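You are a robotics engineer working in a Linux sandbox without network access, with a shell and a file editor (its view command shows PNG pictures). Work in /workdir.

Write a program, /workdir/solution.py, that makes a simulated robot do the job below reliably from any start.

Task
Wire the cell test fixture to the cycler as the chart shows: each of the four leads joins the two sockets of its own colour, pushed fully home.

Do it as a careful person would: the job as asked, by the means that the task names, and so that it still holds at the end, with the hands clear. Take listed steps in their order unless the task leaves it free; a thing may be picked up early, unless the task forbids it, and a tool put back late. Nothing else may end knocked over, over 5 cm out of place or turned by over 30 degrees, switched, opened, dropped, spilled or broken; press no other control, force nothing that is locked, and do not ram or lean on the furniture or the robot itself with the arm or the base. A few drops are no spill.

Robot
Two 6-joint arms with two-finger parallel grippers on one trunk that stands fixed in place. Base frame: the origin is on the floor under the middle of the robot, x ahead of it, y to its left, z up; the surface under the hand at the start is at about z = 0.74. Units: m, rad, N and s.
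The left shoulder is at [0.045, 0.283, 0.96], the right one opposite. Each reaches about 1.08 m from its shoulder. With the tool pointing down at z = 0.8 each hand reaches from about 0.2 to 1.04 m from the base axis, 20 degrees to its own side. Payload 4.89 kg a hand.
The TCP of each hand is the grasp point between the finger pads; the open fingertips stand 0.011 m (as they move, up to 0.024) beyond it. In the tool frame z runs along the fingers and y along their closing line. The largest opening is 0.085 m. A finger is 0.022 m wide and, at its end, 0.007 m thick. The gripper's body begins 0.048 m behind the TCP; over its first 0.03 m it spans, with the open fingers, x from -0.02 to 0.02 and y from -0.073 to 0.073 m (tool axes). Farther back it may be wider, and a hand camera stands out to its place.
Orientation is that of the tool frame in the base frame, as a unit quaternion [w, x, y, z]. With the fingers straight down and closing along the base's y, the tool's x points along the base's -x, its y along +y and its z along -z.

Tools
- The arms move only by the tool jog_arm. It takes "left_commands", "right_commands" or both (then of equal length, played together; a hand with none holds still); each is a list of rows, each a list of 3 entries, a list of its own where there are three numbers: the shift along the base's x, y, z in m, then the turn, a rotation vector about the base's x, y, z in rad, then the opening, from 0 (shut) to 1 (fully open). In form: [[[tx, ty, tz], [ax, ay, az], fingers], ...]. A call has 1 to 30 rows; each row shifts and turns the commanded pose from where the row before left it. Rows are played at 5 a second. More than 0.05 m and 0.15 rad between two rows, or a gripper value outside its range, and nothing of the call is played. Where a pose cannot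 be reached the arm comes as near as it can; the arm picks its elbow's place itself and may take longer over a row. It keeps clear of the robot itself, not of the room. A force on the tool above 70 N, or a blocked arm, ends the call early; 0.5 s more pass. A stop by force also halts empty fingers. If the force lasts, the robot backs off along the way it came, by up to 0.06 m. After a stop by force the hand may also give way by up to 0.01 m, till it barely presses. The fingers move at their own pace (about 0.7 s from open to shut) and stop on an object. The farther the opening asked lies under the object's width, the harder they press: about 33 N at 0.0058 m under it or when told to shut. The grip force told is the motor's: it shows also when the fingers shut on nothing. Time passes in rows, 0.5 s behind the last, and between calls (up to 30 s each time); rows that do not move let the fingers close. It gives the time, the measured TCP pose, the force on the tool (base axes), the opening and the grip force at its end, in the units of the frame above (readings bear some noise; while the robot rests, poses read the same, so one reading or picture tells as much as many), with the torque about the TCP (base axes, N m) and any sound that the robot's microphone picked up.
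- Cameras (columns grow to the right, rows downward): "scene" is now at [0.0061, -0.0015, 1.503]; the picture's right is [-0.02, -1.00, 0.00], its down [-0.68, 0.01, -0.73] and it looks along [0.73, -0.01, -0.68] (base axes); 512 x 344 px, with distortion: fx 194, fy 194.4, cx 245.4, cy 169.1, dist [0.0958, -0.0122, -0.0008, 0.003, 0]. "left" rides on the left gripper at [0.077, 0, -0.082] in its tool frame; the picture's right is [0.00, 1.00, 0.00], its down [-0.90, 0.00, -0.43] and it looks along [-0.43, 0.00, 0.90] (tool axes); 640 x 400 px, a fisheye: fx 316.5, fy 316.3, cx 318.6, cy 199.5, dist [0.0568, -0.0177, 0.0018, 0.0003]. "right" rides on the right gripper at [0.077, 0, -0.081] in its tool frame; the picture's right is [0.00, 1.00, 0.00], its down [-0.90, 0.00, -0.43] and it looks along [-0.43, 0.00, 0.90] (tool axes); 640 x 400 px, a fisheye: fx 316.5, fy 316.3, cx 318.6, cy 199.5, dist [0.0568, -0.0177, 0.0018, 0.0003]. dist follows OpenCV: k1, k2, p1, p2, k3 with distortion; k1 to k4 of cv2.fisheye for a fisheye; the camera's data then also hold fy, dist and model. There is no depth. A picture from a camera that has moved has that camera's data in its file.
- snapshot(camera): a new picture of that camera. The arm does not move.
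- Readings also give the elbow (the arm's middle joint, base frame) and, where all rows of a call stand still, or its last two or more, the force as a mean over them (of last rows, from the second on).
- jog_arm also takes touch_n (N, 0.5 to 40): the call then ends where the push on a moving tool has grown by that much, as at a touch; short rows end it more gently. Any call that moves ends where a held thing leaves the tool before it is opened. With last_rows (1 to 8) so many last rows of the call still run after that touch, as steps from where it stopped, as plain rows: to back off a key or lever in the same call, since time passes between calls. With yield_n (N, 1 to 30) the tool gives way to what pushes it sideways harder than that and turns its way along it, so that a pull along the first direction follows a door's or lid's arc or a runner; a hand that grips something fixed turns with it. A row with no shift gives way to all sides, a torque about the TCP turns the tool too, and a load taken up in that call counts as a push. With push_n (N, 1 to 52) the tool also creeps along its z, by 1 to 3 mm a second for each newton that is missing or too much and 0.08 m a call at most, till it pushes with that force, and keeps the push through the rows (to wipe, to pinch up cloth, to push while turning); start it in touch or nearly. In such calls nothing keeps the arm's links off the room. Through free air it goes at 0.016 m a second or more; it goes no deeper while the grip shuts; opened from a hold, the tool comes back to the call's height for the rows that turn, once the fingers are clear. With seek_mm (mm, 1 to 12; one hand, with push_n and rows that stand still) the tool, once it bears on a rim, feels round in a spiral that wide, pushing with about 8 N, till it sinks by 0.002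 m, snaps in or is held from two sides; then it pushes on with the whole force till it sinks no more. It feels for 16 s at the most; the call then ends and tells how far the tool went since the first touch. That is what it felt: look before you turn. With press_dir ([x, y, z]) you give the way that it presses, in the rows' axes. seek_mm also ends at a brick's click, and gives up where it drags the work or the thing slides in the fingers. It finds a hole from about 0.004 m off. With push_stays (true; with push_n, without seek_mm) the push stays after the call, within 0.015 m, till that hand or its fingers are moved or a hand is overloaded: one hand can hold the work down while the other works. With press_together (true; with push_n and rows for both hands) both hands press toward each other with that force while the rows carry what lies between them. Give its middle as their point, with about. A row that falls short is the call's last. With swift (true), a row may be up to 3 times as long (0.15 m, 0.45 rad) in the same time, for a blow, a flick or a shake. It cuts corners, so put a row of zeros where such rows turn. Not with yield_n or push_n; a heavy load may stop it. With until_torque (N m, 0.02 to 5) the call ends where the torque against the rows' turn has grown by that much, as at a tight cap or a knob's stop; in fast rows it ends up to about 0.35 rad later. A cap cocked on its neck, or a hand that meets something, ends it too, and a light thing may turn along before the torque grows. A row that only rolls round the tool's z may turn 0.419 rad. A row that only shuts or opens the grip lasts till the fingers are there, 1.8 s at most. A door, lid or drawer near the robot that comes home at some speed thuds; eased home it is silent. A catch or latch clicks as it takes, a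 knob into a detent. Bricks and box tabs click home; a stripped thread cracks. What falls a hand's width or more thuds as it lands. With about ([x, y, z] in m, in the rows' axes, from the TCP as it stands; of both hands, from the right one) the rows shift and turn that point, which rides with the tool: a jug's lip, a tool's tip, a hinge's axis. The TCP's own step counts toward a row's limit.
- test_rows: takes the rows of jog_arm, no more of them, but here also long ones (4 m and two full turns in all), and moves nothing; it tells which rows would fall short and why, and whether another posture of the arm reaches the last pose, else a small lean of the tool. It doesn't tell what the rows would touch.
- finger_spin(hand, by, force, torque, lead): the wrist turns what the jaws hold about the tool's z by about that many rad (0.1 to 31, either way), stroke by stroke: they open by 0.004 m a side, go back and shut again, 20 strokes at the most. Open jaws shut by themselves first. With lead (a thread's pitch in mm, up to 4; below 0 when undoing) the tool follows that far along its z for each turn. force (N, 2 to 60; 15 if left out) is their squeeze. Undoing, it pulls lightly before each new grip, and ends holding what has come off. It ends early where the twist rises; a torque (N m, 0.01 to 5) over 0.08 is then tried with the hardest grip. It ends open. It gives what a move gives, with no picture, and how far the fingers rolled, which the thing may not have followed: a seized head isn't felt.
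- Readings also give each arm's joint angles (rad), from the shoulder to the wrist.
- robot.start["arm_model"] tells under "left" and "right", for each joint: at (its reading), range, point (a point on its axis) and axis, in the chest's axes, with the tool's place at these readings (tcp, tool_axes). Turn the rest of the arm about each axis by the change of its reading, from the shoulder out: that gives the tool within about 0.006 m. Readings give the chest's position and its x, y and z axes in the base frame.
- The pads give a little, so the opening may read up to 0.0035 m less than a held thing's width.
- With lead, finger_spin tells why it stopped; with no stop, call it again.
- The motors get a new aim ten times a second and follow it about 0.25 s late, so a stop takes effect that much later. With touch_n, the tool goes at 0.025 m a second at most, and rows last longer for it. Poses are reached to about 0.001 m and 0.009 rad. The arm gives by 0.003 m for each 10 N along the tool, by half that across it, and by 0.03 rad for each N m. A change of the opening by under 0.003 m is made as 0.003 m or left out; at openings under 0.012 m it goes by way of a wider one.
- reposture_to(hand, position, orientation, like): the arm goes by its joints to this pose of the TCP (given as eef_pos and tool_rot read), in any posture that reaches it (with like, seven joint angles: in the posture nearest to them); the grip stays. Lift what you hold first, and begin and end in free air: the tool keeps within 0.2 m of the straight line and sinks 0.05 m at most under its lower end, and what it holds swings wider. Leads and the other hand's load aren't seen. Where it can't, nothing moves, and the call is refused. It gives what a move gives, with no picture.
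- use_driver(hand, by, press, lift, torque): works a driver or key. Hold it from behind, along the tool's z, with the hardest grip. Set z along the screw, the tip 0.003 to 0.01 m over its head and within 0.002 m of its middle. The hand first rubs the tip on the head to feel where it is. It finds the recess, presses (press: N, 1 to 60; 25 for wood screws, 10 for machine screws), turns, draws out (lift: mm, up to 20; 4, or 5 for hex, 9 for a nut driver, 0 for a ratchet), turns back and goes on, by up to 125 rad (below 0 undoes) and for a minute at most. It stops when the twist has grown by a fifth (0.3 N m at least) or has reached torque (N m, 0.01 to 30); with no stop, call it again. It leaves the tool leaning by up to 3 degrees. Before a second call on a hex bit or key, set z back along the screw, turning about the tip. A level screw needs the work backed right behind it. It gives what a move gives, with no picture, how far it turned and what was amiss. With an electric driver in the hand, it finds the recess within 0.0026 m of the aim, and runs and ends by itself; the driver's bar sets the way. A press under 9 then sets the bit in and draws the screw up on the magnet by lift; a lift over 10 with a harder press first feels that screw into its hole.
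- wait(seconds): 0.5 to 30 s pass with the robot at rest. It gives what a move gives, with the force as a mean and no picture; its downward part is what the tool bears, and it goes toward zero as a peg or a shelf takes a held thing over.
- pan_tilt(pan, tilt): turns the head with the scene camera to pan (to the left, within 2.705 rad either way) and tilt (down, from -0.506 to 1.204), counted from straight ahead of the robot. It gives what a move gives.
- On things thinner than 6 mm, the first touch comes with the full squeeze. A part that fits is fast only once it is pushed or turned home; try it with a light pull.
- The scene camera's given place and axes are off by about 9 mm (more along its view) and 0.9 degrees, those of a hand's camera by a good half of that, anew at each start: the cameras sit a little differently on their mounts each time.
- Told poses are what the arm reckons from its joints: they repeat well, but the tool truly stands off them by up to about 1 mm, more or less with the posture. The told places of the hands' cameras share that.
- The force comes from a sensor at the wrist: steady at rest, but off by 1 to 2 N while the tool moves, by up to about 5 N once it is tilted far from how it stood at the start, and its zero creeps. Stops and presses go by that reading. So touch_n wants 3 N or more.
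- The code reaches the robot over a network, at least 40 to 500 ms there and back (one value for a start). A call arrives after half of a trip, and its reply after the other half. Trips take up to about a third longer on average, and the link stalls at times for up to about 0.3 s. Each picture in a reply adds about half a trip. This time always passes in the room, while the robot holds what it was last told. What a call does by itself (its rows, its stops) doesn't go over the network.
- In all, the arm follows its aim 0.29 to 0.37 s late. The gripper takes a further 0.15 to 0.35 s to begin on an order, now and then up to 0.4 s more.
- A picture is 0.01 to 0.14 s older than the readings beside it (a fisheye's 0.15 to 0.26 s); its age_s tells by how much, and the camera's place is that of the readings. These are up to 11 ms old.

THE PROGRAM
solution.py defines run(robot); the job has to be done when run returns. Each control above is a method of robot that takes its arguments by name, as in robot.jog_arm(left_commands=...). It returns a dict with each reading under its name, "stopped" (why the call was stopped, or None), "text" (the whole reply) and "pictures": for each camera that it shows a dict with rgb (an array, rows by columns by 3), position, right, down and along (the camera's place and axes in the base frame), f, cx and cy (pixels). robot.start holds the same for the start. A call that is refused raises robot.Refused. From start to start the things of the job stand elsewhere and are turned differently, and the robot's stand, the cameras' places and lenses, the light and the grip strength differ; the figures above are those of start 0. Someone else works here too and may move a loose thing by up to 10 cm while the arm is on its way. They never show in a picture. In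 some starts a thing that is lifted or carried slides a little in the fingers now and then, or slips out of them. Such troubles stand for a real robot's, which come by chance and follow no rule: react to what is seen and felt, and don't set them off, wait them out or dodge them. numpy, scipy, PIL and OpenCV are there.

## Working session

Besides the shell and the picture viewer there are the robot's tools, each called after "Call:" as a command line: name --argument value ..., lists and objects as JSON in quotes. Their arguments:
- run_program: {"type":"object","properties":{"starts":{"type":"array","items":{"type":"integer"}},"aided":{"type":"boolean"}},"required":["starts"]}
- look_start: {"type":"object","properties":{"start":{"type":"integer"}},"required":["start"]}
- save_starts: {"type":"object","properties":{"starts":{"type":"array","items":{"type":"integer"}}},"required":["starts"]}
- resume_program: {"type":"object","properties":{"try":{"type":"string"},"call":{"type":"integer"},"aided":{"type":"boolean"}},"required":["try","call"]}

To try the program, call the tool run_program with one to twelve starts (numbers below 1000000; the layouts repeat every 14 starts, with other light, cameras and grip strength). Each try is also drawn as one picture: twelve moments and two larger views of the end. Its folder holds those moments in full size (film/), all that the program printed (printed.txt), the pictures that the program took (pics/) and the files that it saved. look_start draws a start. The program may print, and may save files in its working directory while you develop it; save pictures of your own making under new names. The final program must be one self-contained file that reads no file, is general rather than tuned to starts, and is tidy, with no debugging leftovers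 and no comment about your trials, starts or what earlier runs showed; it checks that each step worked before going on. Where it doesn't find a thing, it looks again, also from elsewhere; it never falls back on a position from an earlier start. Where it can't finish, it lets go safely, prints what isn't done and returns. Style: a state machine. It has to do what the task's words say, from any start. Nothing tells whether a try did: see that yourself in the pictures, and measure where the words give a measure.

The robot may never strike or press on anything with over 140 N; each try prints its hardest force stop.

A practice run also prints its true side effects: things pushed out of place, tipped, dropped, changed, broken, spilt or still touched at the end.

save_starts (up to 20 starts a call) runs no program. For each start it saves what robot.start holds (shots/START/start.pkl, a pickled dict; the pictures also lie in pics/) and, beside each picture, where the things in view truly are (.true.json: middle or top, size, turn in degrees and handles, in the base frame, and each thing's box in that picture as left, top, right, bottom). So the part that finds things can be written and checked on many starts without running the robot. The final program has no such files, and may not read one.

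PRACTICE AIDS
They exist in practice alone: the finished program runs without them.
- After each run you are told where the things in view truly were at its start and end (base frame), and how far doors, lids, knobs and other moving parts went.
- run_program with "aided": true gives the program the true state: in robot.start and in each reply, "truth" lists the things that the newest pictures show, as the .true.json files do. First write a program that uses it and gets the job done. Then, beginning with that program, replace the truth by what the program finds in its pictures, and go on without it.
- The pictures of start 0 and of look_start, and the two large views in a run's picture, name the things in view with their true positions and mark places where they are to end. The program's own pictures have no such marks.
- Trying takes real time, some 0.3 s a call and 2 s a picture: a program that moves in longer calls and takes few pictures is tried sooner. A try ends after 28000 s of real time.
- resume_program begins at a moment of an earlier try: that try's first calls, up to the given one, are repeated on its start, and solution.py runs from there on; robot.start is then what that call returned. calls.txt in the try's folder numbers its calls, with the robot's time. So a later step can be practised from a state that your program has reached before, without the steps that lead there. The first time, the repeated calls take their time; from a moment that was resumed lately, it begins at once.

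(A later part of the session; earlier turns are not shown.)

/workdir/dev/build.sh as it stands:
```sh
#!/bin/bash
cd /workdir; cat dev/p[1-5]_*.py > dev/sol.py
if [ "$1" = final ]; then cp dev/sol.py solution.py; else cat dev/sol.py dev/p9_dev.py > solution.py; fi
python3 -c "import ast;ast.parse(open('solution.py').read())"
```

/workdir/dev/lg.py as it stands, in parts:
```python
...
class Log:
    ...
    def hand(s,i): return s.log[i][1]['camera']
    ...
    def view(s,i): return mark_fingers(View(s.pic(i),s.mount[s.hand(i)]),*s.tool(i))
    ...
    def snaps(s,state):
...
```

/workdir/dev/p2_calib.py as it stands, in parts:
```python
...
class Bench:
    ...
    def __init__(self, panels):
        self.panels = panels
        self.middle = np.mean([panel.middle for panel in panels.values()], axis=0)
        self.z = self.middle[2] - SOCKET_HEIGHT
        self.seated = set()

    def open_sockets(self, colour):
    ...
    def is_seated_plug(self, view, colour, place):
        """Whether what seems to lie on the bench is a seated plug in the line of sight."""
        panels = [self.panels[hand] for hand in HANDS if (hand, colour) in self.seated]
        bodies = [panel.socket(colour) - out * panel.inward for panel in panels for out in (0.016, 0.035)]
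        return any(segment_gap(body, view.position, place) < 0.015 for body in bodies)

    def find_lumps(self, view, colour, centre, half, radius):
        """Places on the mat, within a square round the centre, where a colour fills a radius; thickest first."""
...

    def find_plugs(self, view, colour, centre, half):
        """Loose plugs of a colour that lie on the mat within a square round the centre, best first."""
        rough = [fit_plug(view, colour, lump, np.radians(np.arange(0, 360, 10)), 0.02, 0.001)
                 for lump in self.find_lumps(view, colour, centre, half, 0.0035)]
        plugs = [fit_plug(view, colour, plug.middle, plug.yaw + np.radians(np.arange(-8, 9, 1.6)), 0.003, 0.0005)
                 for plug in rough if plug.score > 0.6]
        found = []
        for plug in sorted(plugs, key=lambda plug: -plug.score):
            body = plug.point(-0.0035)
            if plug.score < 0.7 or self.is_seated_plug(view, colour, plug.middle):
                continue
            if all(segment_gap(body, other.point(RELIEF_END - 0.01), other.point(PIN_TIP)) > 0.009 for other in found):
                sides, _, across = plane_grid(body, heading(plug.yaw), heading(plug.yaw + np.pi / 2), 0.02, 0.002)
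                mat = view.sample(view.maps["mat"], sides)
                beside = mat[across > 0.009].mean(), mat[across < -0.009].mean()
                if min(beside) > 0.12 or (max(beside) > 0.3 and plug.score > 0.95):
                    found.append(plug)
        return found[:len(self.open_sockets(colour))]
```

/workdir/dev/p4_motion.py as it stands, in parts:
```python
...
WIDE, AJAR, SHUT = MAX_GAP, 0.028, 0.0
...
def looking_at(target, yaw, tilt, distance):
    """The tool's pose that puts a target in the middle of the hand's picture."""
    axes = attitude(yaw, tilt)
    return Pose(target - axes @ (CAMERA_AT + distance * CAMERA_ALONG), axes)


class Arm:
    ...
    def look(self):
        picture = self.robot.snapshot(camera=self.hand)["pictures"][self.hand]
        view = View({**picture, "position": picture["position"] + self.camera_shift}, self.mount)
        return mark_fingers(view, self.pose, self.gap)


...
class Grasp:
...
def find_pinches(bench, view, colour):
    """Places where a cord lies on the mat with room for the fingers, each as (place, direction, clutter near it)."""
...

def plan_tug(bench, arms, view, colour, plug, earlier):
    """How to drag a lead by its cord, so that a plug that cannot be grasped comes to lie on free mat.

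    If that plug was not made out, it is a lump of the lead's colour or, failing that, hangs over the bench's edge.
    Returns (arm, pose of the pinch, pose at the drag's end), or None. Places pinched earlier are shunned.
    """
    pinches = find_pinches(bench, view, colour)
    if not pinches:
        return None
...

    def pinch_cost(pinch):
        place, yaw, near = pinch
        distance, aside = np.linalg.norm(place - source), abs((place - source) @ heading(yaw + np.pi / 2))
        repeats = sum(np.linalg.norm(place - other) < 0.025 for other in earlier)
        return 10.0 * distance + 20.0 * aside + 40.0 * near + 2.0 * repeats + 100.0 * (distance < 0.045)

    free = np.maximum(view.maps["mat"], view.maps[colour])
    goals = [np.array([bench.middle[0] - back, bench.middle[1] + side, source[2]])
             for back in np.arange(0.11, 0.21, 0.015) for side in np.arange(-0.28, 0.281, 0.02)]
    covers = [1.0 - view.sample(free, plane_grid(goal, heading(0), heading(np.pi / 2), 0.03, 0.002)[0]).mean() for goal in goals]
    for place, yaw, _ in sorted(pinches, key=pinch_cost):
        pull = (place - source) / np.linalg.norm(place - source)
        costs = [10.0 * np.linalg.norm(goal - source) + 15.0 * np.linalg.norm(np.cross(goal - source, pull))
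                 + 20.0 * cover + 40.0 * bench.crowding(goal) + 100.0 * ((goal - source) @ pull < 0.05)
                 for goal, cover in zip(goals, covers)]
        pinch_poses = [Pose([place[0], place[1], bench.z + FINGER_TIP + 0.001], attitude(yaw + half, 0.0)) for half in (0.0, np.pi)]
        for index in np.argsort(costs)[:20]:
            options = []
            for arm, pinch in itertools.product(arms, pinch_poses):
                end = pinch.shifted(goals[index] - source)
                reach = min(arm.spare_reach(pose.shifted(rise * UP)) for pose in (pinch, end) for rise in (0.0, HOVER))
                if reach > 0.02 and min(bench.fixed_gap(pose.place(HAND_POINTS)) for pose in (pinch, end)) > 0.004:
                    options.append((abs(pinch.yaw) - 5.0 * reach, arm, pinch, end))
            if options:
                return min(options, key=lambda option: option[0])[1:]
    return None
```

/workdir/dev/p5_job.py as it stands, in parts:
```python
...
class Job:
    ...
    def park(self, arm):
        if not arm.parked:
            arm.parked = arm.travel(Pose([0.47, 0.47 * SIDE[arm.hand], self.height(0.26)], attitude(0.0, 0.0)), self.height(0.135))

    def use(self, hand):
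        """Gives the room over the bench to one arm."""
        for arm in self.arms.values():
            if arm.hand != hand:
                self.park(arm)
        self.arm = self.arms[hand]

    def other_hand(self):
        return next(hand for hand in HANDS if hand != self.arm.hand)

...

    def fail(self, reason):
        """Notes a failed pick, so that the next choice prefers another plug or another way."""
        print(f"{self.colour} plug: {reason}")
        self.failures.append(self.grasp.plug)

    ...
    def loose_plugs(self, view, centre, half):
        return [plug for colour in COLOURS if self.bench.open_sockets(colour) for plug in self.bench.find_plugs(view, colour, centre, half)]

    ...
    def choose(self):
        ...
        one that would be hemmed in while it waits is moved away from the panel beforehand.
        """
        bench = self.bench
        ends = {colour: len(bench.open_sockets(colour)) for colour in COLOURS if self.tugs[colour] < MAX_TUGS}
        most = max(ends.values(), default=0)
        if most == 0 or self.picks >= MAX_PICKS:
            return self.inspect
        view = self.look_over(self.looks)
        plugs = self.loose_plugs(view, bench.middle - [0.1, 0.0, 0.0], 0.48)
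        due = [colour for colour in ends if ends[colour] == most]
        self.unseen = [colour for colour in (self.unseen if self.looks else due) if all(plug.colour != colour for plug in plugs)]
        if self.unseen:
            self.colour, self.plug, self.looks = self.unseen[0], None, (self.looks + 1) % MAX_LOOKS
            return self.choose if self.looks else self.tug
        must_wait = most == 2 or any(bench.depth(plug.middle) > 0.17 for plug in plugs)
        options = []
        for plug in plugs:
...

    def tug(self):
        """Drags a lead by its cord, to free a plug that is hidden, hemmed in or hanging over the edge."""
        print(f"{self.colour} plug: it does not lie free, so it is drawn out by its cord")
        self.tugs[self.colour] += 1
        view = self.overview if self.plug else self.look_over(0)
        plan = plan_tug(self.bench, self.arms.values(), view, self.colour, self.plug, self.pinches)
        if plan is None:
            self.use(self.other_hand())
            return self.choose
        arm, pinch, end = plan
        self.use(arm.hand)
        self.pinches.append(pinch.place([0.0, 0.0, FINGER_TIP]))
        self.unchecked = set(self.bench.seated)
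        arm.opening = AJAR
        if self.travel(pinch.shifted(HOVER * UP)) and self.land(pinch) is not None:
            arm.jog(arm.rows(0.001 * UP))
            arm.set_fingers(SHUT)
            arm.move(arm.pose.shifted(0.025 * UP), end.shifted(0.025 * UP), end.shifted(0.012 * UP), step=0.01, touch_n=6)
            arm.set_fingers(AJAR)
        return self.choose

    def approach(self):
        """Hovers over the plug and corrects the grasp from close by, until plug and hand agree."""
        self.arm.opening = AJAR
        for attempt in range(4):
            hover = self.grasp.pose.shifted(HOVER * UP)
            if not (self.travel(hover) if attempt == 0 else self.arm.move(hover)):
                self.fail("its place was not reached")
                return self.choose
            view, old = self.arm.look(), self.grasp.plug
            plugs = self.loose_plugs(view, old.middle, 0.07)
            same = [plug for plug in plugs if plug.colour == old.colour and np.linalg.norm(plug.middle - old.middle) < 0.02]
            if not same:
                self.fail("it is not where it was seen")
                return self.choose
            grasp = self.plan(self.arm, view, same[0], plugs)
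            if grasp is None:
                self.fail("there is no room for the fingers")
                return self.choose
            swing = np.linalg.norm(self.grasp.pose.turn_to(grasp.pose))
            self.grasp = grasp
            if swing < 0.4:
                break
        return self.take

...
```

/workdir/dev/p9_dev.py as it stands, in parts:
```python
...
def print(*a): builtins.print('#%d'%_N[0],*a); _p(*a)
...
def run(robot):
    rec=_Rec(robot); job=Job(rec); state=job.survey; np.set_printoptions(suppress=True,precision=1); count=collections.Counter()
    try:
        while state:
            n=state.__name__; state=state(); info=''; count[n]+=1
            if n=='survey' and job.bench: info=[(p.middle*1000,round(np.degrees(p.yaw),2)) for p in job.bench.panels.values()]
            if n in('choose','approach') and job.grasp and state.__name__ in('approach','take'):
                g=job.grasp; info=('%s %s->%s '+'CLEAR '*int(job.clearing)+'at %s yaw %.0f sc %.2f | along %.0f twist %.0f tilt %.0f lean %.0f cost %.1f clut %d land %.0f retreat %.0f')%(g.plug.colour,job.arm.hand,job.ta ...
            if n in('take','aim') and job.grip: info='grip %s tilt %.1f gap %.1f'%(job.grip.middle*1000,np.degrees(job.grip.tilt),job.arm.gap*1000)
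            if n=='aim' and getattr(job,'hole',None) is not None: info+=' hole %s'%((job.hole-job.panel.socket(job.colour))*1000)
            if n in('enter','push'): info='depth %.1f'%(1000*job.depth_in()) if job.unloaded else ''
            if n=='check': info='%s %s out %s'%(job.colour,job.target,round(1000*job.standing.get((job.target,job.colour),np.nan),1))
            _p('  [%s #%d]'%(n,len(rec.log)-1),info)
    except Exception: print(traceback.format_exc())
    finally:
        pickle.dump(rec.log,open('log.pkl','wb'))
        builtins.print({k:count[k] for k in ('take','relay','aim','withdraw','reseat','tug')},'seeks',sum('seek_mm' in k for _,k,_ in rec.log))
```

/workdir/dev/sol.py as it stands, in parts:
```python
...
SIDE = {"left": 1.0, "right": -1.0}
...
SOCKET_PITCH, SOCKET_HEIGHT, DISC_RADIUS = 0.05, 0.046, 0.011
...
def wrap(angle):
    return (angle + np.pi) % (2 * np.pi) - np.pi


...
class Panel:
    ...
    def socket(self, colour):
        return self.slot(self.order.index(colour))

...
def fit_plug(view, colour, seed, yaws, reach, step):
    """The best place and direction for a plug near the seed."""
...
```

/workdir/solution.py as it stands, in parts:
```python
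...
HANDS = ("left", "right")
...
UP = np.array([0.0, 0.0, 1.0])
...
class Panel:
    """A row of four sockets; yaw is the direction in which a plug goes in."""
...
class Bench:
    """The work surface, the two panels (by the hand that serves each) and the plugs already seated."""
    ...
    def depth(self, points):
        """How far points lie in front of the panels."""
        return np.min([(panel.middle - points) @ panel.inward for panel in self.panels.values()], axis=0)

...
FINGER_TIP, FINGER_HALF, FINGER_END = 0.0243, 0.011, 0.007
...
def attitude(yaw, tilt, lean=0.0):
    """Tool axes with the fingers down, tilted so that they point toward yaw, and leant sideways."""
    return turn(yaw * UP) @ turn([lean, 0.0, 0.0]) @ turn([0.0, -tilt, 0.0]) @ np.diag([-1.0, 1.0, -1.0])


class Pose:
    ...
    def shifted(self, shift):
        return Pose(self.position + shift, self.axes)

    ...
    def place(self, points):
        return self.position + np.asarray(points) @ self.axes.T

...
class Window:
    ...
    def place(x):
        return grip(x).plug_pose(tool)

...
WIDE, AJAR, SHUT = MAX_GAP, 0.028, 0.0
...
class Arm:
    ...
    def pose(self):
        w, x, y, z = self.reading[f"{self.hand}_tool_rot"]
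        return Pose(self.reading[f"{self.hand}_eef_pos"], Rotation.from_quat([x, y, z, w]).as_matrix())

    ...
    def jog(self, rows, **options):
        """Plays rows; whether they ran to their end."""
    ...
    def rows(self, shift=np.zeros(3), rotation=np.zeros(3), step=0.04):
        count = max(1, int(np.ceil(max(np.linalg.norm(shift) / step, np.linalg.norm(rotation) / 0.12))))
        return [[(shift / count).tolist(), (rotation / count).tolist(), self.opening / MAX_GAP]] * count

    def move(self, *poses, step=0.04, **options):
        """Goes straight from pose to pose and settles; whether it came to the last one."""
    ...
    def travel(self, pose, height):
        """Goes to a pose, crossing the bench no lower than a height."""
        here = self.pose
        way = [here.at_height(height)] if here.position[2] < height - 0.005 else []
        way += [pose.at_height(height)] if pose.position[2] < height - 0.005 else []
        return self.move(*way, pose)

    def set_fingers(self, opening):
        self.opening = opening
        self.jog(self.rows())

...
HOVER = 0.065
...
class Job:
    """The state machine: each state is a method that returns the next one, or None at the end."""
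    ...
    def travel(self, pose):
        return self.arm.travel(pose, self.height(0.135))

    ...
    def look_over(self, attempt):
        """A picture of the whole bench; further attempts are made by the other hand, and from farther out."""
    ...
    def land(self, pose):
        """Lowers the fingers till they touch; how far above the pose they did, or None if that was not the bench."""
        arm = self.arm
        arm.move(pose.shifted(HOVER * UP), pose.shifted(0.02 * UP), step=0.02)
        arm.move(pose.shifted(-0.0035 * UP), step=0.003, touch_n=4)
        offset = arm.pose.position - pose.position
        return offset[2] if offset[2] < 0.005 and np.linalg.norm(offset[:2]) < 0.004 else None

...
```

View /workdir/view/a.png

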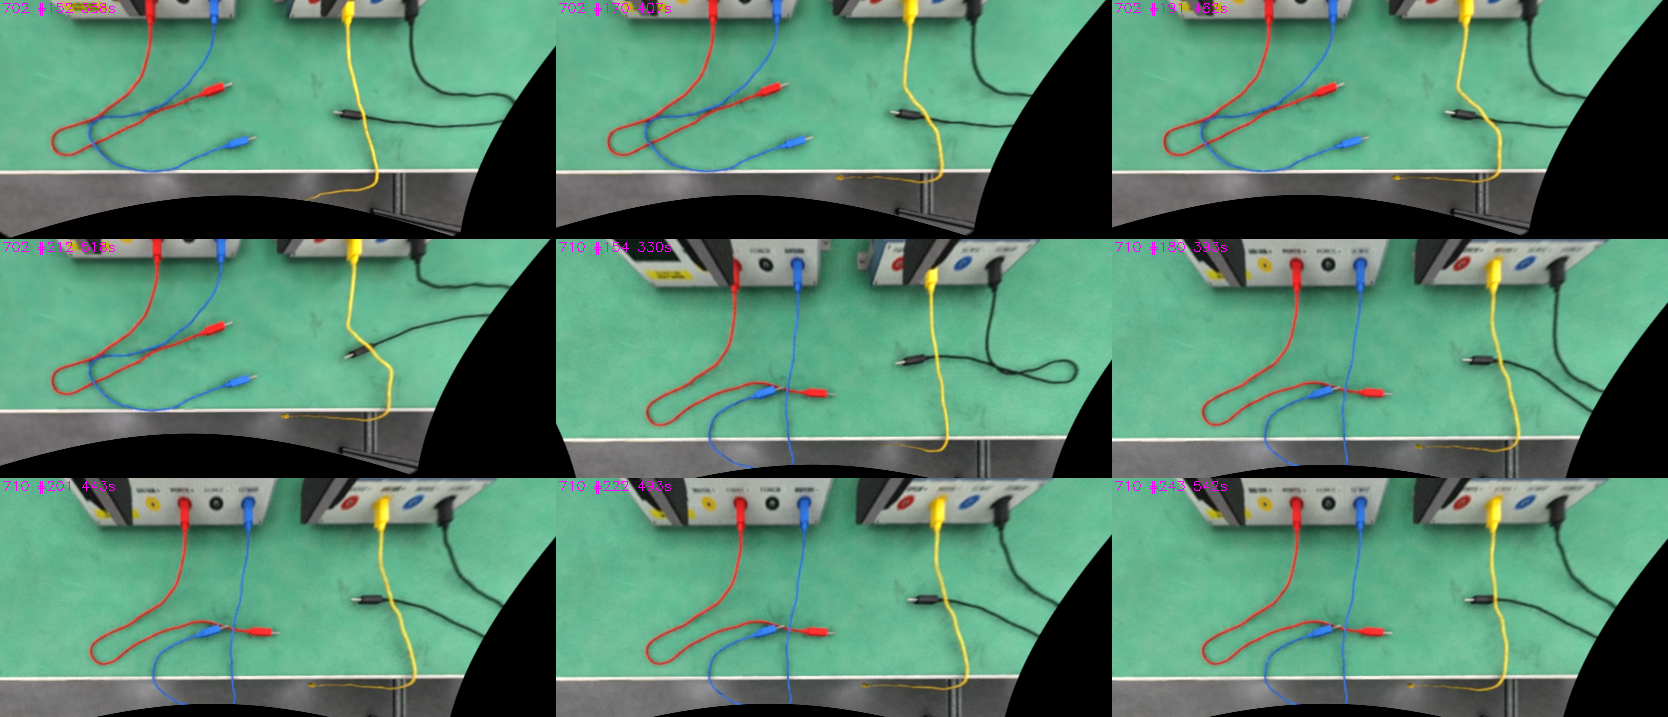

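```bash
cd /workdir; cat dev/exp.sh; sed -n 148,153p runs/019_start702/calls.txt | cut -c1-150; cd dev; python3 - <<'EOF'
from lg import *
np.set_printoptions(precision=3)
for n,i in (('019_start702',152),('019_start710',154)):
    L=Log(n); v=L.view(i); b=L.bench; b.seated={('right','yellow')}
    print(b.panels['right'].socket('yellow'),b.middle,L.log[0][2].keys())
    for p,y,c in find_pinches(b,v,'yellow'): print('  ',p,np.degrees(y),c)
EOF
```

```text
#!/bin/bash
# usage: dev/exp.sh < body ; builds solution.py from base.py + helpers + body
cd /workdir; cat dev/base.py > solution.py; cat >> solution.py <<'F'
np.set_printoptions(suppress=True,precision=1)
def show(b,h,tag=''):
    r=b.last; p,R=b.pose(h)
    print(tag,'t=%.1f'%r['clock'],p*1000,'tilt %.1f yaw %.1f roll %.1f'%(np.degrees(np.arcsin(R[0,2])),np.degrees(np.arctan2(-R[1,0],-R[0,0])),np.degrees(np.arcsin(R[2,1]))),r[h+'_force'],r[h+'_torque'],r[h+'_finger_gap'],(r['stopped'] or '')[:110],[l[:200] for l in r['text'].split('\n') if l.split(':')[0] not in r and not l.startswith('stopped')])
def tr(b,h,col):
    r=b.snap(h); print('   truth',[(x['centre'],x['yaw'],x['tilt']) for x in r.get('truth',[]) if x['name']==col+' banana plug' and x['centre'][2]>.77])
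Z=[0,0,0]
F
cat >> solution.py
148 350.2 s jog_arm
149 351.8 s jog_arm
150 355.6 s jog_arm
151 357.7 s jog_arm
152 358.1 s snapshot
153 363.7 s jog_arm
[ 0.895 -0.08   0.786] [0.895 0.05  0.786] dict_keys(['stopped', 'text', 'clock', 'left_eef_pos', 'left_tool_rot', 'left_force', 'left_torque', 'left_finger_gap', 'left_gripper_force', 'left_joint angles', 'left_elbow', 'right_eef_pos', 'right_tool_rot', 'right_force', 'right_torque', 'right_finger_gap', 'right_gripper_force', 'right_joint angles', 'right_elbow', 'chest position', 'chest axes', 'head pan, tilt', 'truth', 'pictures', 'arm_model'])
   [ 0.643 -0.157  0.742] 12.000000000000002 0.10755575
   [ 0.647 -0.156  0.742] 12.000000000000002 0.048266947
   [ 0.651 -0.155  0.742] 12.000000000000002 0.006821096
   [ 0.655 -0.154  0.742] 12.000000000000002 5.9604645e-08
   [ 0.659 -0.153  0.742] 12.000000000000002 5.9604645e-08
   [ 0.663 -0.152  0.742] 12.000000000000002 3.2782555e-06
   [ 0.67  -0.15   0.742] 12.000000000000002 2.6881695e-05
   [ 0.673 -0.149  0.742] 24.000000000000004 0.00028264523
   [ 0.676 -0.148  0.742] 24.000000000000004 0.00016069412
   [ 0.679 -0.147  0.742] 24.000000000000004 8.624792e-05
   [ 0.682 -0.146  0.742] 24.000000000000004 5.7578087e-05
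   [ 0.685 -0.145  0.742] 12.000000000000002 2.2649765e-06
   [ 0.688 -0.144  0.742] 12.000000000000002 5.9604645e-08
   [ 0.696 -0.142  0.742] 12.000000000000002 5.9604645e-08
   [ 0.7   -0.141  0.742] 12.000000000000002 0.00066155195
   [ 0.705 -0.14   0.742] 12.000000000000002 0.02802366
   [ 0.71  -0.139  0.742] 12.000000000000002 0.08852041
   [ 0.749 -0.128  0.742] 12.000000000000002 0.09561324
   [ 0.753 -0.127  0.742] 12.000000000000002 0.044626057
   [ 0.758 -0.126  0.742] 12.000000000000002 0.0036162138
   [ 0.763 -0.125  0.742] 12.000000000000002 5.9604645e-08
   [ 0.767 -0.124  0.742] 12.000000000000002 5.9604645e-08
   [ 0.771 -0.123  0.742] 12.000000000000002 5.9604645e-08
   [ 0.775 -0.122  0.742] 12.000000000000002 5.9604645e-08
   [ 0.779 -0.121  0.742] 12.000000000000002 5.9604645e-08
[ 0.845 -0.129  0.786] [0.844 0.001 0.786] dict_keys(['stopped', 'text', 'clock', 'left_eef_pos', 'left_tool_rot', 'left_force', 'left_torque', 'left_finger_gap', 'left_gripper_force', 'left_joint angles', 'left_elbow', 'right_eef_pos', 'right_tool_rot', 'right_force', 'right_torque', 'right_finger_gap', 'right_gripper_force', 'right_joint angles', 'right_elbow', 'chest position', 'chest axes', 'head pan, tilt', 'truth', 'pictures', 'arm_model'])
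   [ 0.589 -0.186  0.741] 0.0 0.17703784
   [ 0.6   -0.185  0.741] 0.0 0.00014555454
   [ 0.612 -0.184  0.741] 12.000000000000002 3.3915043e-05
   [ 0.617 -0.183  0.741] 12.000000000000002 7.6293945e-06
   [ 0.622 -0.182  0.741] 12.000000000000002 5.9604645e-08
   [ 0.627 -0.181  0.741] 12.000000000000002 5.9604645e-08
   [ 0.632 -0.18   0.741] 12.000000000000002 3.5762787e-07
   [ 0.637 -0.179  0.741] 12.000000000000002 1.1920929e-05
   [ 0.646 -0.178  0.741] 0.0 0.00010281801
   [ 0.656 -0.177  0.741] 0.0 4.1127205e-06
   [ 0.671 -0.176  0.741] 12.000000000000002 9.292364e-05
   [ 0.675 -0.175  0.741] 12.000000000000002 5.90086e-06
   [ 0.68  -0.174  0.741] 12.000000000000002 5.9604645e-08
   [ 0.683 -0.173  0.741] 12.000000000000002 5.9604645e-08
   [ 0.692 -0.171  0.741] 12.000000000000002 5.9604645e-08
   [ 0.697 -0.17   0.741] 12.000000000000002 0.0006043315
   [ 0.715 -0.168  0.741] 12.000000000000002 0.06684512
   [ 0.72  -0.167  0.741] 12.000000000000002 0.066349626
   [ 0.726 -0.166  0.741] 12.000000000000002 0.06426108
```

```bash
cd /workdir/dev; cat > res.py <<'EOF'
"res.py RUN CALL STATE : build solution.py that resumes RUN at CALL with the job's knowledge injected; extra code from stdin"
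from lg import *
import subprocess,base64
L=Log(sys.argv[1]); call=int(sys.argv[2]); seated=set()
for m in re.finditer(r'\[check #(\d+)\] (\w+) (\w+) out (\S+)',L.text):
    if int(m.group(1))<=call: (seated.discard if m.group(4)=='nan' else seated.add)((m.group(3),m.group(2)))
st={k:v for k,v in L.log[0][2].items() if k not in('pictures','truth')}; st['pictures']={h:{'position':np.array(L.log[0][2]['pictures'][h]['position']).tolist()} for h in HANDS}
import json
D=json.dumps(dict(start=st,mount={h:L.mount[h].tolist() for h in HANDS},panels={h:(p.middle.tolist(),p.yaw,p.order) for h,p in L.panels.items()},seated=sorted(seated)),default=lambda a:a.tolist())
subprocess.run('/workdir/dev/build.sh')
open('/workdir/solution.py','a').write('''
import json,types
_D=json.loads(%r)
_init=Job.__init__
def _inject(self,robot):
    _init(self,types.SimpleNamespace(start=_D['start']))
    for h,a in self.arms.items(): a.robot=robot; a.reading=robot.start; a.mount=np.array(_D['mount'][h]); a.opening=AJAR
    self.bench=Bench({h:Panel(*p) for h,p in _D['panels'].items()}); self.bench.seated={tuple(s) for s in _D['seated']}
    self.arm=min(self.arms.values(),key=lambda a:abs(a.pose.position[1]))
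Job.__init__=_inject
def survey(self): return self.%s
Job.survey=survey
'''%(D,sys.argv[3])+sys.stdin.read())
EOF
python3 res.py 019_start702 149 exp <<'EOF'
def exp(self):
    b=self.bench
    for k in range(2):
        v=self.look_over(0); P=find_pinches(b,v,'yellow'); place,yaw,_=max(P,key=lambda p:b.depth(p[0])); arm=self.arm
        pinch=Pose([place[0],place[1],b.z+FINGER_TIP+.001],attitude((yaw+np.pi/2)%np.pi-np.pi/2,0)); arm.opening=AJAR
        self.travel(pinch.shifted(HOVER*UP)); self.land(pinch); arm.jog(arm.rows(0.001*UP)); arm.set_fingers(SHUT)
        end=Pose([b.middle[0]-.06,.12 if k==0 else 0.2,pinch.position[2]],pinch.axes)
        arm.move(arm.pose.shifted(.05*UP),Pose([b.middle[0]-.11,place[1]+.1,end.position[2]+.07],pinch.axes),end.shifted(.05*UP),end.shifted(.008*UP),step=.01,touch_n=6)
        T=lambda:print([x['centre'] for x in arm.robot.snapshot(camera='scene')['truth'] if 'yellow' in x['name']])
        T(); arm.set_fingers(AJAR); arm.robot.wait(seconds=2); T()
    self.look_over(0)
Job.exp=exp
EOF
sed -i 's/state.__name__ in/state and state.__name__ in/' p9_dev.py
```

```text
(no output)
```

Call:
resume_program --try "019_start702" --call 149 --aided true

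```text
start 702: the program ran to its end; ended at 438 s after 30 calls; force stops 0; side effects: none; picture: runs/020_start702/film.png
truly, at the start (base frame, m): blue test lead middle [0.656, 0.265, 0.742]; blue banana plug middle [0.675, 0.087, 0.746], turned -167.0 degrees; blue banana plug middle [0.718, 0.097, 0.746], turned -167.0 degrees; red test lead middle [0.76, 0.257, 0.743]; red banana plug middle [0.78, 0.079, 0.746], turned -166.0 degrees; red banana plug middle [0.823, 0.09, 0.746], turned -166.0 degrees; yellow test lead middle [0.651, -0.306, 0.742]; yellow banana plug middle [0.667, -0.128, 0.746], turned -12.0 degrees; yellow banana plug middle [0.71, -0.138, 0.746], turned -12.0 degrees; black test lead middle [0.755, -0.312, 0.743]; black banana plug middle [0.759, -0.133, 0.746], turned -8.0 degrees; black banana plug middle [0.802, -0.14, 0.746], turned -8.0 degrees
truly, at the end (base frame, m): blue test lead middle [0.713, 0.25, 0.747]; blue banana plug middle [0.675, 0.086, 0.746], turned -161.0 degrees; blue banana plug middle [0.882, 0.13, 0.786], turned -91.0 degrees; red test lead middle [0.726, 0.305, 0.751]; red banana plug middle [0.769, 0.13, 0.746], turned -161.0 degrees; red banana plug middle [0.882, 0.23, 0.786], turned -90.0 degrees; yellow test lead middle [0.675, 0.007, 0.668]; yellow banana plug middle [0.634, 0.005, 0.396], turned -17.0 degrees; yellow banana plug middle [0.882, -0.08, 0.786], turned -89.0 degrees; black test lead middle [0.744, -0.281, 0.75]; black banana plug middle [0.723, -0.107, 0.746], turned -9.0 degrees; black banana plug middle [0.882, -0.18, 0.786], turned -90.0 degrees
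#11 [[0.745, 0.039, 0.745], [0.604, 0.004, 0.592], [0.882, -0.08, 0.786]]
#14 [[0.741, 0.036, 0.746], [0.602, 0.002, 0.591], [0.882, -0.08, 0.786]]
#24 [[0.733, 0.087, 0.764], [0.604, 0.099, 0.571], [0.882, -0.079, 0.786]]
#27 [[0.726, 0.082, 0.762], [0.604, 0.101, 0.565], [0.882, -0.08, 0.786]]
{'take': 0, 'relay': 0, 'aim': 0, 'withdraw': 0, 'reseat': 0, 'tug': 0} seeks 0
```

```bash
cd /workdir; cat runs/020_start702/trace.txt | cut -c1-140; ls runs/020_start702/pics; python3 - <<'EOF'
import cv2,glob,numpy as np
f=sorted(glob.glob('runs/020_start702/pics/*_right.png')+glob.glob('runs/020_start702/pics/*_left.png'))[-3:]
cv2.imwrite('view/a.png',np.hstack([cv2.resize(cv2.imread(x),None,fx=.8,fy=.8) for x in f]))
EOF
```

```text
  [survey #0] [(array([894.8, 205.7, 786.2]), np.float64(0.22)), (array([ 894.9, -104.7,  785.7]), np.float64(0.02))]
    #6 368s l touch=4 [0.6429, -0.1562, 0.7639] [-0.1, -0.9, 0.8] 0.0283 row 9 (left hand): touch
    #9 383s l touch=6 [0.8003, -0.0013, 0.8284] [-0.3, -1.2, -0.2] 0.0016 
    #10 391s l touch=6 [0.8345, 0.1192, 0.7713] [-0.9, -2.3, 1.0] 0.0016 
[[0.745, 0.039, 0.745], [0.604, 0.004, 0.592], [0.882, -0.08, 0.786]]
[[0.741, 0.036, 0.746], [0.602, 0.002, 0.591], [0.882, -0.08, 0.786]]
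    #20 411s l touch=4 [0.6429, 0.0234, 0.7637] [0.1, -1.0, 0.3] 0.0283 row 9 (left hand): touch
    #23 425s l touch=6 [0.8017, 0.1476, 0.8274] [1.1, -6.0, -0.9] 0.0021 row 29 (left hand): touch
[[0.733, 0.087, 0.764], [0.604, 0.099, 0.571], [0.882, -0.079, 0.786]]
[[0.726, 0.082, 0.762], [0.604, 0.101, 0.565], [0.882, -0.08, 0.786]]
  [exp #30] 
188_left.json
188_left.png
198_scene.json
198_scene.png
201_scene.json
201_scene.png
204_left.json
204_left.png
212_scene.json
212_scene.png
215_scene.json
215_scene.png
218_left.json
218_left.png
```

View /workdir/view/a.png

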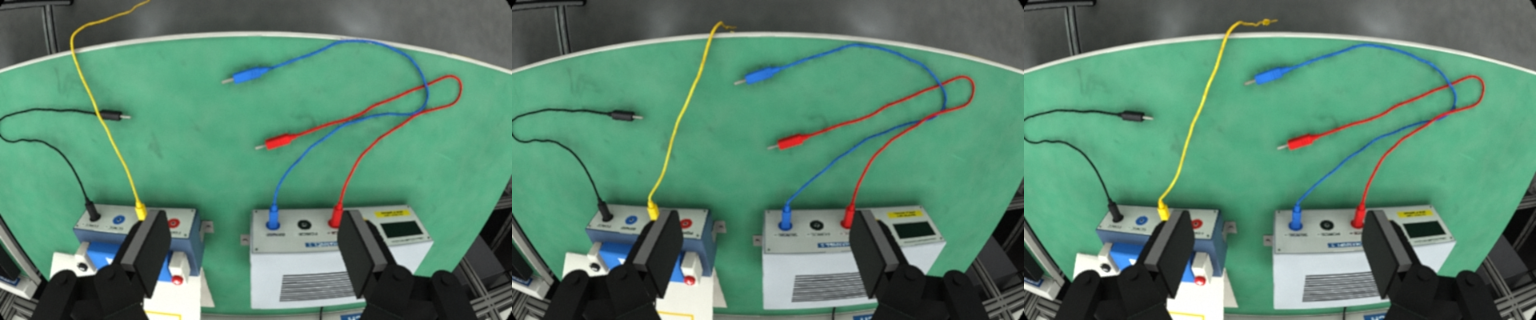

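```bash
cd /workdir && python3 - <<'EOF'
p='dev/p4_motion.py'; s=open(p).read()
old=s[s.index("def plan_tug("):s.index("    def pinch_cost(pinch):")]
new='''def pinch_pose(bench, place, yaw):
    return Pose([place[0], place[1], bench.z + FINGER_TIP + 0.001], attitude(yaw, 0.0))


def outermost_pinch(bench, view, colour):
    """The tool's pose that pinches a cord as near to the bench's edge as it can; None if that cord is not seen."""
    pinches = find_pinches(bench, view, colour)
    if not pinches:
        return None
    place, yaw, _ = max(pinches, key=lambda pinch: bench.depth(pinch[0]))
    return pinch_pose(bench, place, wrap(2 * yaw) / 2)


def plan_tug(bench, arms, view, colour, source, earlier):
    """How to drag a lead by its cord, so that its plug comes from the source to lie on free mat.

    Returns (arm, pose of the pinch, pose at the drag's end), or None. Places pinched earlier are shunned.
    """
'''
s=s.replace(old,new)
s=s.replace("sorted(pinches, key=pinch_cost)","sorted(find_pinches(bench, view, colour), key=pinch_cost)")
s=s.replace('''        pinch_poses = [Pose([place[0], place[1], bench.z + FINGER_TIP + 0.001], attitude(yaw + half, 0.0)) for half in (0.0, np.pi)]
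''','''        pinches = pinch_pose(bench, place, yaw), pinch_pose(bench, place, yaw + np.pi)
''').replace("itertools.product(arms, pinch_poses)","itertools.product(arms, pinches)")
open(p,'w').write(s)

p='dev/p2_calib.py'; s=open(p).read()
s=s.replace('''    def find_plugs(self''','''    def find_buried_plug(self, view, colour):
        """Where a plug seems to lie whose shape was not made out, or None."""
        lumps = self.find_lumps(view, colour, self.middle - [0.1, 0.0, 0.0], 0.48, 0.0052)
        return next((lump for lump in lumps if not self.is_seated_plug(view, colour, lump)), None)

    def find_plugs(self''')
open(p,'w').write(s)

p='dev/p5_job.py'; s=open(p).read()
old=s[s.index("    def tug(self):"):s.index("    def approach(self):")]
new='''    def tug(self):
        """Drags a lead by its cord, to free a plug that is buried or hemmed in."""
        self.tugs[self.colour] += 1
        view = self.overview if self.plug else self.look_over(0)
        source = self.plug.middle if self.plug else self.bench.find_buried_plug(view, self.colour)
        if source is None:
            return self.haul
        print(f"{self.colour} plug: it does not lie free, so it is drawn out by its cord")
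        plan = plan_tug(self.bench, self.arms.values(), view, self.colour, source, self.pinches)
        if plan is None:
            self.use(self.other_hand())
            return self.choose
        arm, pinch, end = plan
        self.use(arm.hand)
        if self.pinch(pinch):
            arm.move(arm.pose.shifted(0.025 * UP), end.shifted(0.025 * UP), end.shifted(0.012 * UP), step=0.01, touch_n=6)
        arm.set_fingers(AJAR)
        return self.choose

    def haul(self):
        """Draws in a lead whose plug is not on the bench, and holds it so that it cannot slide back over the edge."""
        print(f"{self.colour} plug: it is not on the bench, so its lead is hauled in")
        pinch = outermost_pinch(self.bench, self.overview, self.colour)
        if pinch is None:
            self.use(self.other_hand())
            return self.choose
        self.use("left" if pinch.position[1] < self.bench.middle[1] else "right")
        arm = self.arm
        if not self.pinch(pinch):
            return self.set_down
        end = pinch.shifted([self.bench.depth(pinch.position) - 0.085, 0.17 * SIDE[arm.hand], 0.0])
        arm.move(arm.pose.shifted(0.045 * UP), end.shifted(0.045 * UP), end.shifted(0.012 * UP), step=0.01, touch_n=6)
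        return self.hoist

    def hoist(self):
        """The other hand takes that lead over at the edge, lifts its hanging end and lays it on the bench."""
        holder, self.arm = self.arm, self.arms[self.other_hand()]
        arm, side = self.arm, SIDE[self.arm.hand]
        arm.opening = WIDE
        self.travel(looking_at(self.pinches[-1] - [0.05, 0.0, 0.0], 0.0, 0.0, 0.26))
        pinch = outermost_pinch(self.bench, arm.look(), self.colour)
        taken = pinch is not None and self.pinch(pinch)
        holder.set_fingers(AJAR)
        self.park(holder)
        if taken:
            over = pinch.shifted([self.bench.depth(pinch.position) - 0.14, 0.0, 0.3])
            laid = over.shifted([0.0, 0.2 * side, -0.27])
            arm.move(pinch.shifted(0.05 * UP), over, step=0.015, touch_n=6)
            arm.move(laid, step=0.015, touch_n=6)
        arm.set_fingers(AJAR)
        return self.choose

'''
s=s.replace(old,new)
s=s.replace('''    def fail(self, reason):''','''    def pinch(self, pose):
        """Takes a cord off the mat with the fingertips; whether they hold it."""
        arm = self.arm
        self.pinches.append(pose.place([0.0, 0.0, FINGER_TIP]))
        self.unchecked = set(self.bench.seated)
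        arm.opening = AJAR
        if not self.travel(pose.shifted(HOVER * UP)) or self.land(pose) is None:
            return False
        arm.jog(arm.rows(0.001 * UP))
        arm.set_fingers(SHUT)
        return arm.gap > 0.0007

    def fail(self, reason):''')
s=s.replace('''        if not self.pinch(pinch):
            return self.set_down
''','''        if not self.pinch(pinch):
            arm.set_fingers(AJAR)
            return self.choose
''')
open(p,'w').write(s)
EOF
grep -h -B1 "\[tug" runs/01[4-9]*/trace.txt | grep "touch=6" | awk '{print $11}' | sort | uniq -c; cd dev; python3 res.py 019_start702 149 choose <<'EOF'
_hoist=Job.hoist
def hoist(self):
    _hoist(self); print([x['centre'] for x in self.arm.robot.snapshot(camera='scene')['truth'] if 'yellow' in x['name']]); self.look_over(0)
Job.hoist=hoist
EOF
```

```text
      2 0.0
      3 0.0013
      7 0.0016
      9 0.0018
      1 0.0021
      1 0.0025
      1 0.0028
      2 0.0029
      1 0.0031
      2 0.0032
      8 0.0036
      1 0.0037
```

Call:
resume_program --try "019_start702" --call 149 --aided true

```text
start 702: the program ran to its end; ended at 590 s after 94 calls; force stops 0; side effects: none; picture: runs/021_start702/film.png
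truly, at the start (base frame, m): blue test lead middle [0.656, 0.265, 0.742]; blue banana plug middle [0.675, 0.087, 0.746], turned -167.0 degrees; blue banana plug middle [0.718, 0.097, 0.746], turned -167.0 degrees; red test lead middle [0.76, 0.257, 0.743]; red banana plug middle [0.78, 0.079, 0.746], turned -166.0 degrees; red banana plug middle [0.823, 0.09, 0.746], turned -166.0 degrees; yellow test lead middle [0.651, -0.306, 0.742]; yellow banana plug middle [0.667, -0.128, 0.746], turned -12.0 degrees; yellow banana plug middle [0.71, -0.138, 0.746], turned -12.0 degrees; black test lead middle [0.755, -0.312, 0.743]; black banana plug middle [0.759, -0.133, 0.746], turned -8.0 degrees; black banana plug middle [0.802, -0.14, 0.746], turned -8.0 degrees
truly, at the end (base frame, m): blue test lead middle [0.703, 0.238, 0.75]; blue banana plug middle [0.675, 0.087, 0.746], turned -163.0 degrees; blue banana plug middle [0.882, 0.13, 0.786], turned -90.0 degrees; red test lead middle [0.726, 0.305, 0.75]; red banana plug middle [0.77, 0.13, 0.746], turned -160.0 degrees; red banana plug middle [0.882, 0.23, 0.786], turned -90.0 degrees; yellow test lead middle [0.666, 0.004, 0.663]; yellow banana plug middle [0.613, 0.058, 0.389], turned -13.0 degrees; yellow banana plug middle [0.882, -0.08, 0.786], turned -91.0 degrees; black test lead middle [0.744, -0.281, 0.75]; black banana plug middle [0.724, -0.107, 0.746], turned -8.0 degrees; black banana plug middle [0.882, -0.18, 0.786], turned -90.0 degrees
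#14 yellow plug: it does not lie free, so it is drawn out by its cord
#35 yellow plug: it does not lie free, so it is drawn out by its cord
#56 yellow plug: it does not lie free, so it is drawn out by its cord
#77 yellow plug: it is not on the bench, so its lead is hauled in
#91 [[0.668, 0.006, 0.664], [0.621, 0.066, 0.39], [0.882, -0.08, 0.786]]
{'take': 0, 'relay': 0, 'aim': 0, 'withdraw': 0, 'reseat': 0, 'tug': 4} seeks 0
```

```bash
cd /workdir; cut -c1-150 runs/021_start702/trace.txt | tail -22; ls runs/021_start702/pics | grep png | tail -5; cd dev; python3 - <<'EOF'
from lg import *
np.set_printoptions(precision=3)
for n in ('019_start702','019_start710'):
  L=Log(n); b=L.bench; b.seated={('right','yellow')}
  for i,*_ in L.snaps('tug')[:6]: print(n,i,L.hand(i),b.find_buried_plug(L.view(i),'yellow'))
EOF
cd ..; python3 - <<'EOF'
import cv2,glob,numpy as np
f=sorted(glob.glob('runs/021_start702/pics/*.png'))[-4:-1]
cv2.imwrite('view/a.png',np.hstack([cv2.resize(cv2.imread(x),(560,350)) for x in f]))
EOF
```

```text
yellow plug: it does not lie free, so it is drawn out by its cord
    #38 446s r touch=4 [0.6762, -0.1355, 0.7637] [-0.1, 0.2, 0.7] 0.0283 row 10 (right hand): touch
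    #41 452s r touch=6 [0.6743, -0.1488, 0.7906] [5.3, 2.2, 0.2] 0.0016 row 6 (right hand): touch
  [tug #42] 
  [choose #45] 
  [choose #49] 
  [choose #53] 
yellow plug: it does not lie free, so it is drawn out by its cord
    #59 496s r touch=4 [0.6568, -0.1526, 0.7637] [0.7, 0.0, 0.9] 0.0281 row 9 (right hand): touch
    #62 502s r touch=6 [0.6554, -0.1632, 0.79] [4.2, 2.1, 0.1] 0.0016 row 6 (right hand): touch
  [tug #63] 
  [choose #66] 
  [choose #70] 
  [choose #74] 
  [tug #77] 
yellow plug: it is not on the bench, so its lead is hauled in
    #81 552s l touch=4 [0.6413, -0.1662, 0.764] [0.6, -0.5, 0.4] 0.0281 row 9 (left hand): touch
    #84 568s l touch=6 [0.8091, 0.0042, 0.8017] [0.0, -0.6, 0.0] 0.0016 
    #85 570s l touch=6 [0.8096, 0.004, 0.7769] [0.1, -0.6, 0.0] 0.0016 
  [haul #85] 
[[0.668, 0.006, 0.664], [0.621, 0.066, 0.39], [0.882, -0.08, 0.786]]
  [hoist #94] 
267_right.png
270_right.png
281_right.png
286_scene.png
289_right.png
019_start702 177 right None
019_start702 198 right None
019_start702 219 right [ 0.732 -0.136  0.746]
019_start702 240 right None
019_start702 261 right None
019_start702 282 right None
019_start710 165 left None
019_start710 187 right None
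019_start710 208 right None
019_start710 229 right None
019_start710 250 right [ 0.709 -0.163  0.746]
019_start710 271 right None
```

View /workdir/view/a.png

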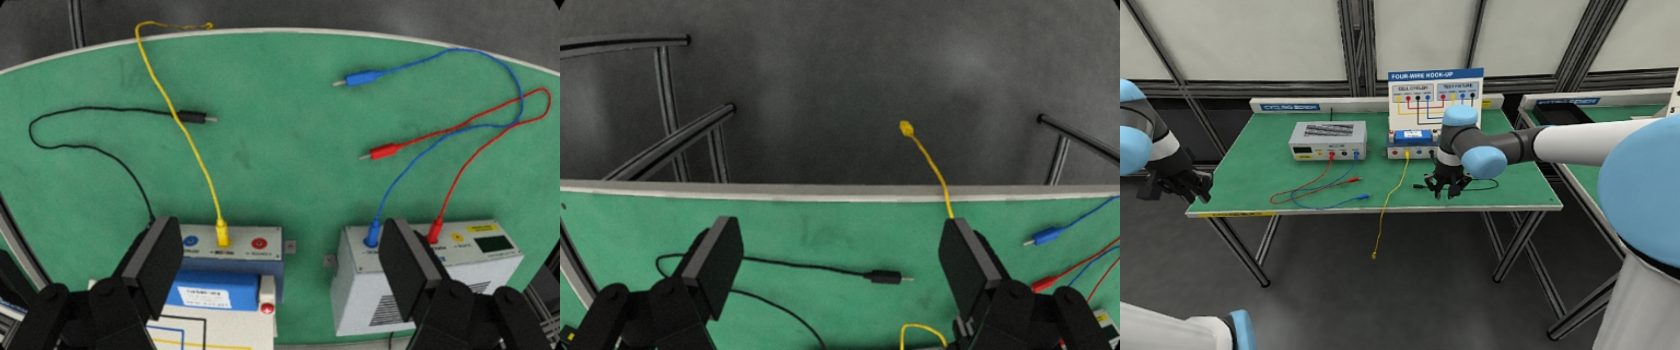

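```bash
cd /workdir/dev; cat > t25.py <<'EOF'
from lg import *
import glob,os
np.set_printoptions(precision=3)
for d in sorted(glob.glob('/workdir/runs/01[6-9]_*')):
    n=os.path.basename(d); t=open(d+'/trace.txt').read()
    if '[tug' not in t: continue
    L=Log(n); b=L.bench
    for m in list(re.finditer(r'#(\d+)\] ?.*\n(\w+) plug: it does not lie free',t))[:12]:
        call,col=int(m.group(1)),m.group(2); b.seated=set()
        for k in re.finditer(r'\[check #(\d+)\] (\w+) (\w+) out (\S+)',t):
            if int(k.group(1))<=call: (b.seated.discard if k.group(4)=='nan' else b.seated.add)((k.group(3),k.group(2)))
        i=max(q for q in range(call+4) if L.log[q][0]=='snapshot'); v=L.view(i)
        if b.find_plugs(v,col,b.middle-[.1,0,0],.48): continue
        o=[]
        for l in b.find_lumps(v,col,b.middle-[.1,0,0],.48,.0045)[:5]:
            if not b.is_seated_plug(v,col,l): p=fit_plug(v,col,l,np.radians(np.arange(0,360,10)),.02,.001); o.append('%s %.2f%s'%(l[:2],p.score,'S'*b.is_seated_plug(v,col,p.middle)))
        if o or n<'019': print(n,i,col,b.find_buried_plug(v,col) is not None,o)
EOF
python3 t25.py
```

```text
018_start572 290 red False []
018_start572 311 red False []
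018_start572 332 red False []
018_start572 353 red False ['[0.76  0.077] 0.42']
018_start572 374 red False ['[0.768 0.078] 0.42']
018_start572 395 red False []
018_start577 204 red True ['[0.786 0.018] 0.82', '[0.766 0.037] 0.81']
019_start702 177 yellow False ['[ 0.72  -0.136] 0.43']
019_start702 198 yellow False ['[ 0.722 -0.137] 0.42']
019_start702 219 yellow True ['[ 0.732 -0.136] 0.45']
019_start710 165 yellow False ['[ 0.572 -0.182] 0.75', '[ 0.82  -0.154] 0.55S', '[ 0.715 -0.164] 0.36']
019_start710 250 yellow True ['[ 0.709 -0.163] 0.40']
019_start710 271 yellow False ['[ 0.709 -0.169] 0.39']
019_start710 292 yellow False ['[ 0.709 -0.167] 0.38']
019_start710 313 yellow False ['[ 0.71  -0.168] 0.38']
019_start710 334 yellow False ['[ 0.711 -0.17 ] 0.37']
019_start710 355 yellow False ['[ 0.709 -0.171] 0.38']
```

```bash
cd /workdir && python3 - <<'EOF'
p='dev/p2_calib.py'; s=open(p).read()
old=s[s.index("    def find_buried_plug"):s.index("        plugs = [fit_plug(view, colour, plug.middle, plug.yaw + np")]
new='''    def guess_plugs(self, view, colour, centre, half, radius):
        """Rough fits of a plug to each lump of its colour that is not a seated plug."""
        guesses = [fit_plug(view, colour, lump, np.radians(np.arange(0, 360, 10)), 0.02, 0.001)
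                   for lump in self.find_lumps(view, colour, centre, half, radius)]
        return [plug for plug in guesses if plug.score > 0.55 and not self.is_seated_plug(view, colour, plug.middle)]

    def find_plugs(self, view, colour, centre, half):
        """Loose plugs of a colour that lie on the mat within a square round the centre, best first."""
'''
s=s.replace(old,new)
s=s.replace("                 for plug in rough if plug.score > 0.6]","                 for plug in self.guess_plugs(view, colour, centre, half, 0.0035)]")
s=s.replace("        self.z = self.middle[2] - SOCKET_HEIGHT\n","        self.z = self.middle[2] - SOCKET_HEIGHT\n        self.area = self.middle - [0.1, 0.0, 0.0], 0.48\n")
open(p,'w').write(s)
p='dev/p5_job.py'; s=open(p).read()
s=s.replace("self.loose_plugs(view, bench.middle - [0.1, 0.0, 0.0], 0.48)","self.loose_plugs(view, *bench.area)")
s=s.replace('''        source = self.plug.middle if self.plug else self.bench.find_buried_plug(view, self.colour)
        if source is None:
            return self.haul
''','''        plugs = [self.plug] if self.plug else self.bench.guess_plugs(view, self.colour, *self.bench.area, 0.0052)
        if not plugs:
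            return self.haul
''').replace("view, self.colour, source, self.pinches)","view, self.colour, plugs[0].middle, self.pinches)")
s=s.replace('''        end = pinch.shifted([self.bench.depth(pinch.position) - 0.085, 0.17 * SIDE[arm.hand], 0.0])
''','''        inward, side = self.bench.depth(pinch.position) - 0.09, SIDE[arm.hand]
        end = Pose(pinch.position + [inward, 0.18 * side, 0.0], attitude(-1.0 * side, 0.0))
''')
s=s.replace("looking_at(self.pinches[-1] - [0.05, 0.0, 0.0], 0.0, 0.0, 0.26)","looking_at(self.pinches[-1] + [0.02, -0.05 * side, 0.0], 0.0, 0.0, 0.26)")
open(p,'w').write(s)
EOF
cd dev; cat > /tmp/h.py <<'EOF'
_hoist=Job.hoist
def hoist(self):
    _hoist(self); print([x['centre'] for x in self.arm.robot.snapshot(camera='scene')['truth'] if 'yellow' in x['name']]); self.look_over(0)
Job.hoist=hoist
_pinch=Job.pinch
def pinch(self,p):
    r=_pinch(self,p); self.arm.robot.snapshot(camera='scene'); return r
Job.pinch=pinch
EOF
python3 res.py 019_start702 149 choose < /tmp/h.py
```

```text
(no output)
```

Call:
resume_program --try "019_start702" --call 149 --aided true

```text
start 702: the program ran to its end; ended at 435 s after 33 calls; force stops 0; side effects: none; picture: runs/022_start702/film.png
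truly, at the start (base frame, m): blue test lead middle [0.656, 0.265, 0.742]; blue banana plug middle [0.675, 0.087, 0.746], turned -167.0 degrees; blue banana plug middle [0.718, 0.097, 0.746], turned -167.0 degrees; red test lead middle [0.76, 0.257, 0.743]; red banana plug middle [0.78, 0.079, 0.746], turned -166.0 degrees; red banana plug middle [0.823, 0.09, 0.746], turned -166.0 degrees; yellow test lead middle [0.651, -0.306, 0.742]; yellow banana plug middle [0.667, -0.128, 0.746], turned -12.0 degrees; yellow banana plug middle [0.71, -0.138, 0.746], turned -12.0 degrees; black test lead middle [0.755, -0.312, 0.743]; black banana plug middle [0.759, -0.133, 0.746], turned -8.0 degrees; black banana plug middle [0.802, -0.14, 0.746], turned -8.0 degrees
truly, at the end (base frame, m): blue test lead middle [0.703, 0.238, 0.75]; blue banana plug middle [0.675, 0.087, 0.746], turned -163.0 degrees; blue banana plug middle [0.882, 0.13, 0.786], turned -90.0 degrees; red test lead middle [0.726, 0.305, 0.75]; red banana plug middle [0.77, 0.13, 0.746], turned -160.0 degrees; red banana plug middle [0.882, 0.23, 0.786], turned -90.0 degrees; yellow test lead middle [0.664, -0.029, 0.655]; yellow banana plug middle [0.615, -0.009, 0.374], turned -5.0 degrees; yellow banana plug middle [0.882, -0.08, 0.786], turned -90.0 degrees; black test lead middle [0.744, -0.281, 0.75]; black banana plug middle [0.723, -0.107, 0.746], turned -9.0 degrees; black banana plug middle [0.882, -0.18, 0.786], turned -90.0 degrees
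#14 yellow plug: it is not on the bench, so its lead is hauled in
#30 [[0.663, -0.029, 0.655], [0.613, -0.01, 0.374], [0.882, -0.08, 0.786]]
{'take': 0, 'relay': 0, 'aim': 0, 'withdraw': 0, 'reseat': 0, 'tug': 1} seeks 0
```

```bash
cd /workdir; cut -c1-150 runs/022_start702/trace.txt | tail -9; ls runs/022_start702/pics | grep png | tail -6; python3 - <<'EOF'
import cv2,glob,numpy as np
f=sorted(glob.glob('runs/022_start702/pics/*.png'))[-4:-1]
cv2.imwrite('view/a.png',np.hstack([cv2.resize(cv2.imread(x),(560,350)) for x in f]))
EOF
```

```text
  [choose #11] 
  [tug #14] 
yellow plug: it is not on the bench, so its lead is hauled in
    #17 395s l touch=4 [0.642, -0.1565, 0.7639] [0.0, -0.6, 0.7] 0.0281 row 9 (left hand): touch
    #21 412s l touch=6 [0.8039, 0.0236, 0.8099] [-0.3, -0.9, -0.8] 0.0016 
    #22 414s l touch=6 [0.8047, 0.0237, 0.7765] [0.1, -0.6, 0.6] 0.0016 
  [haul #22] 
[[0.663, -0.029, 0.655], [0.613, -0.01, 0.374], [0.882, -0.08, 0.786]]
  [hoist #33] 
201_left.png
208_scene.png
212_right.png
215_scene.png
219_scene.png
222_right.png
```

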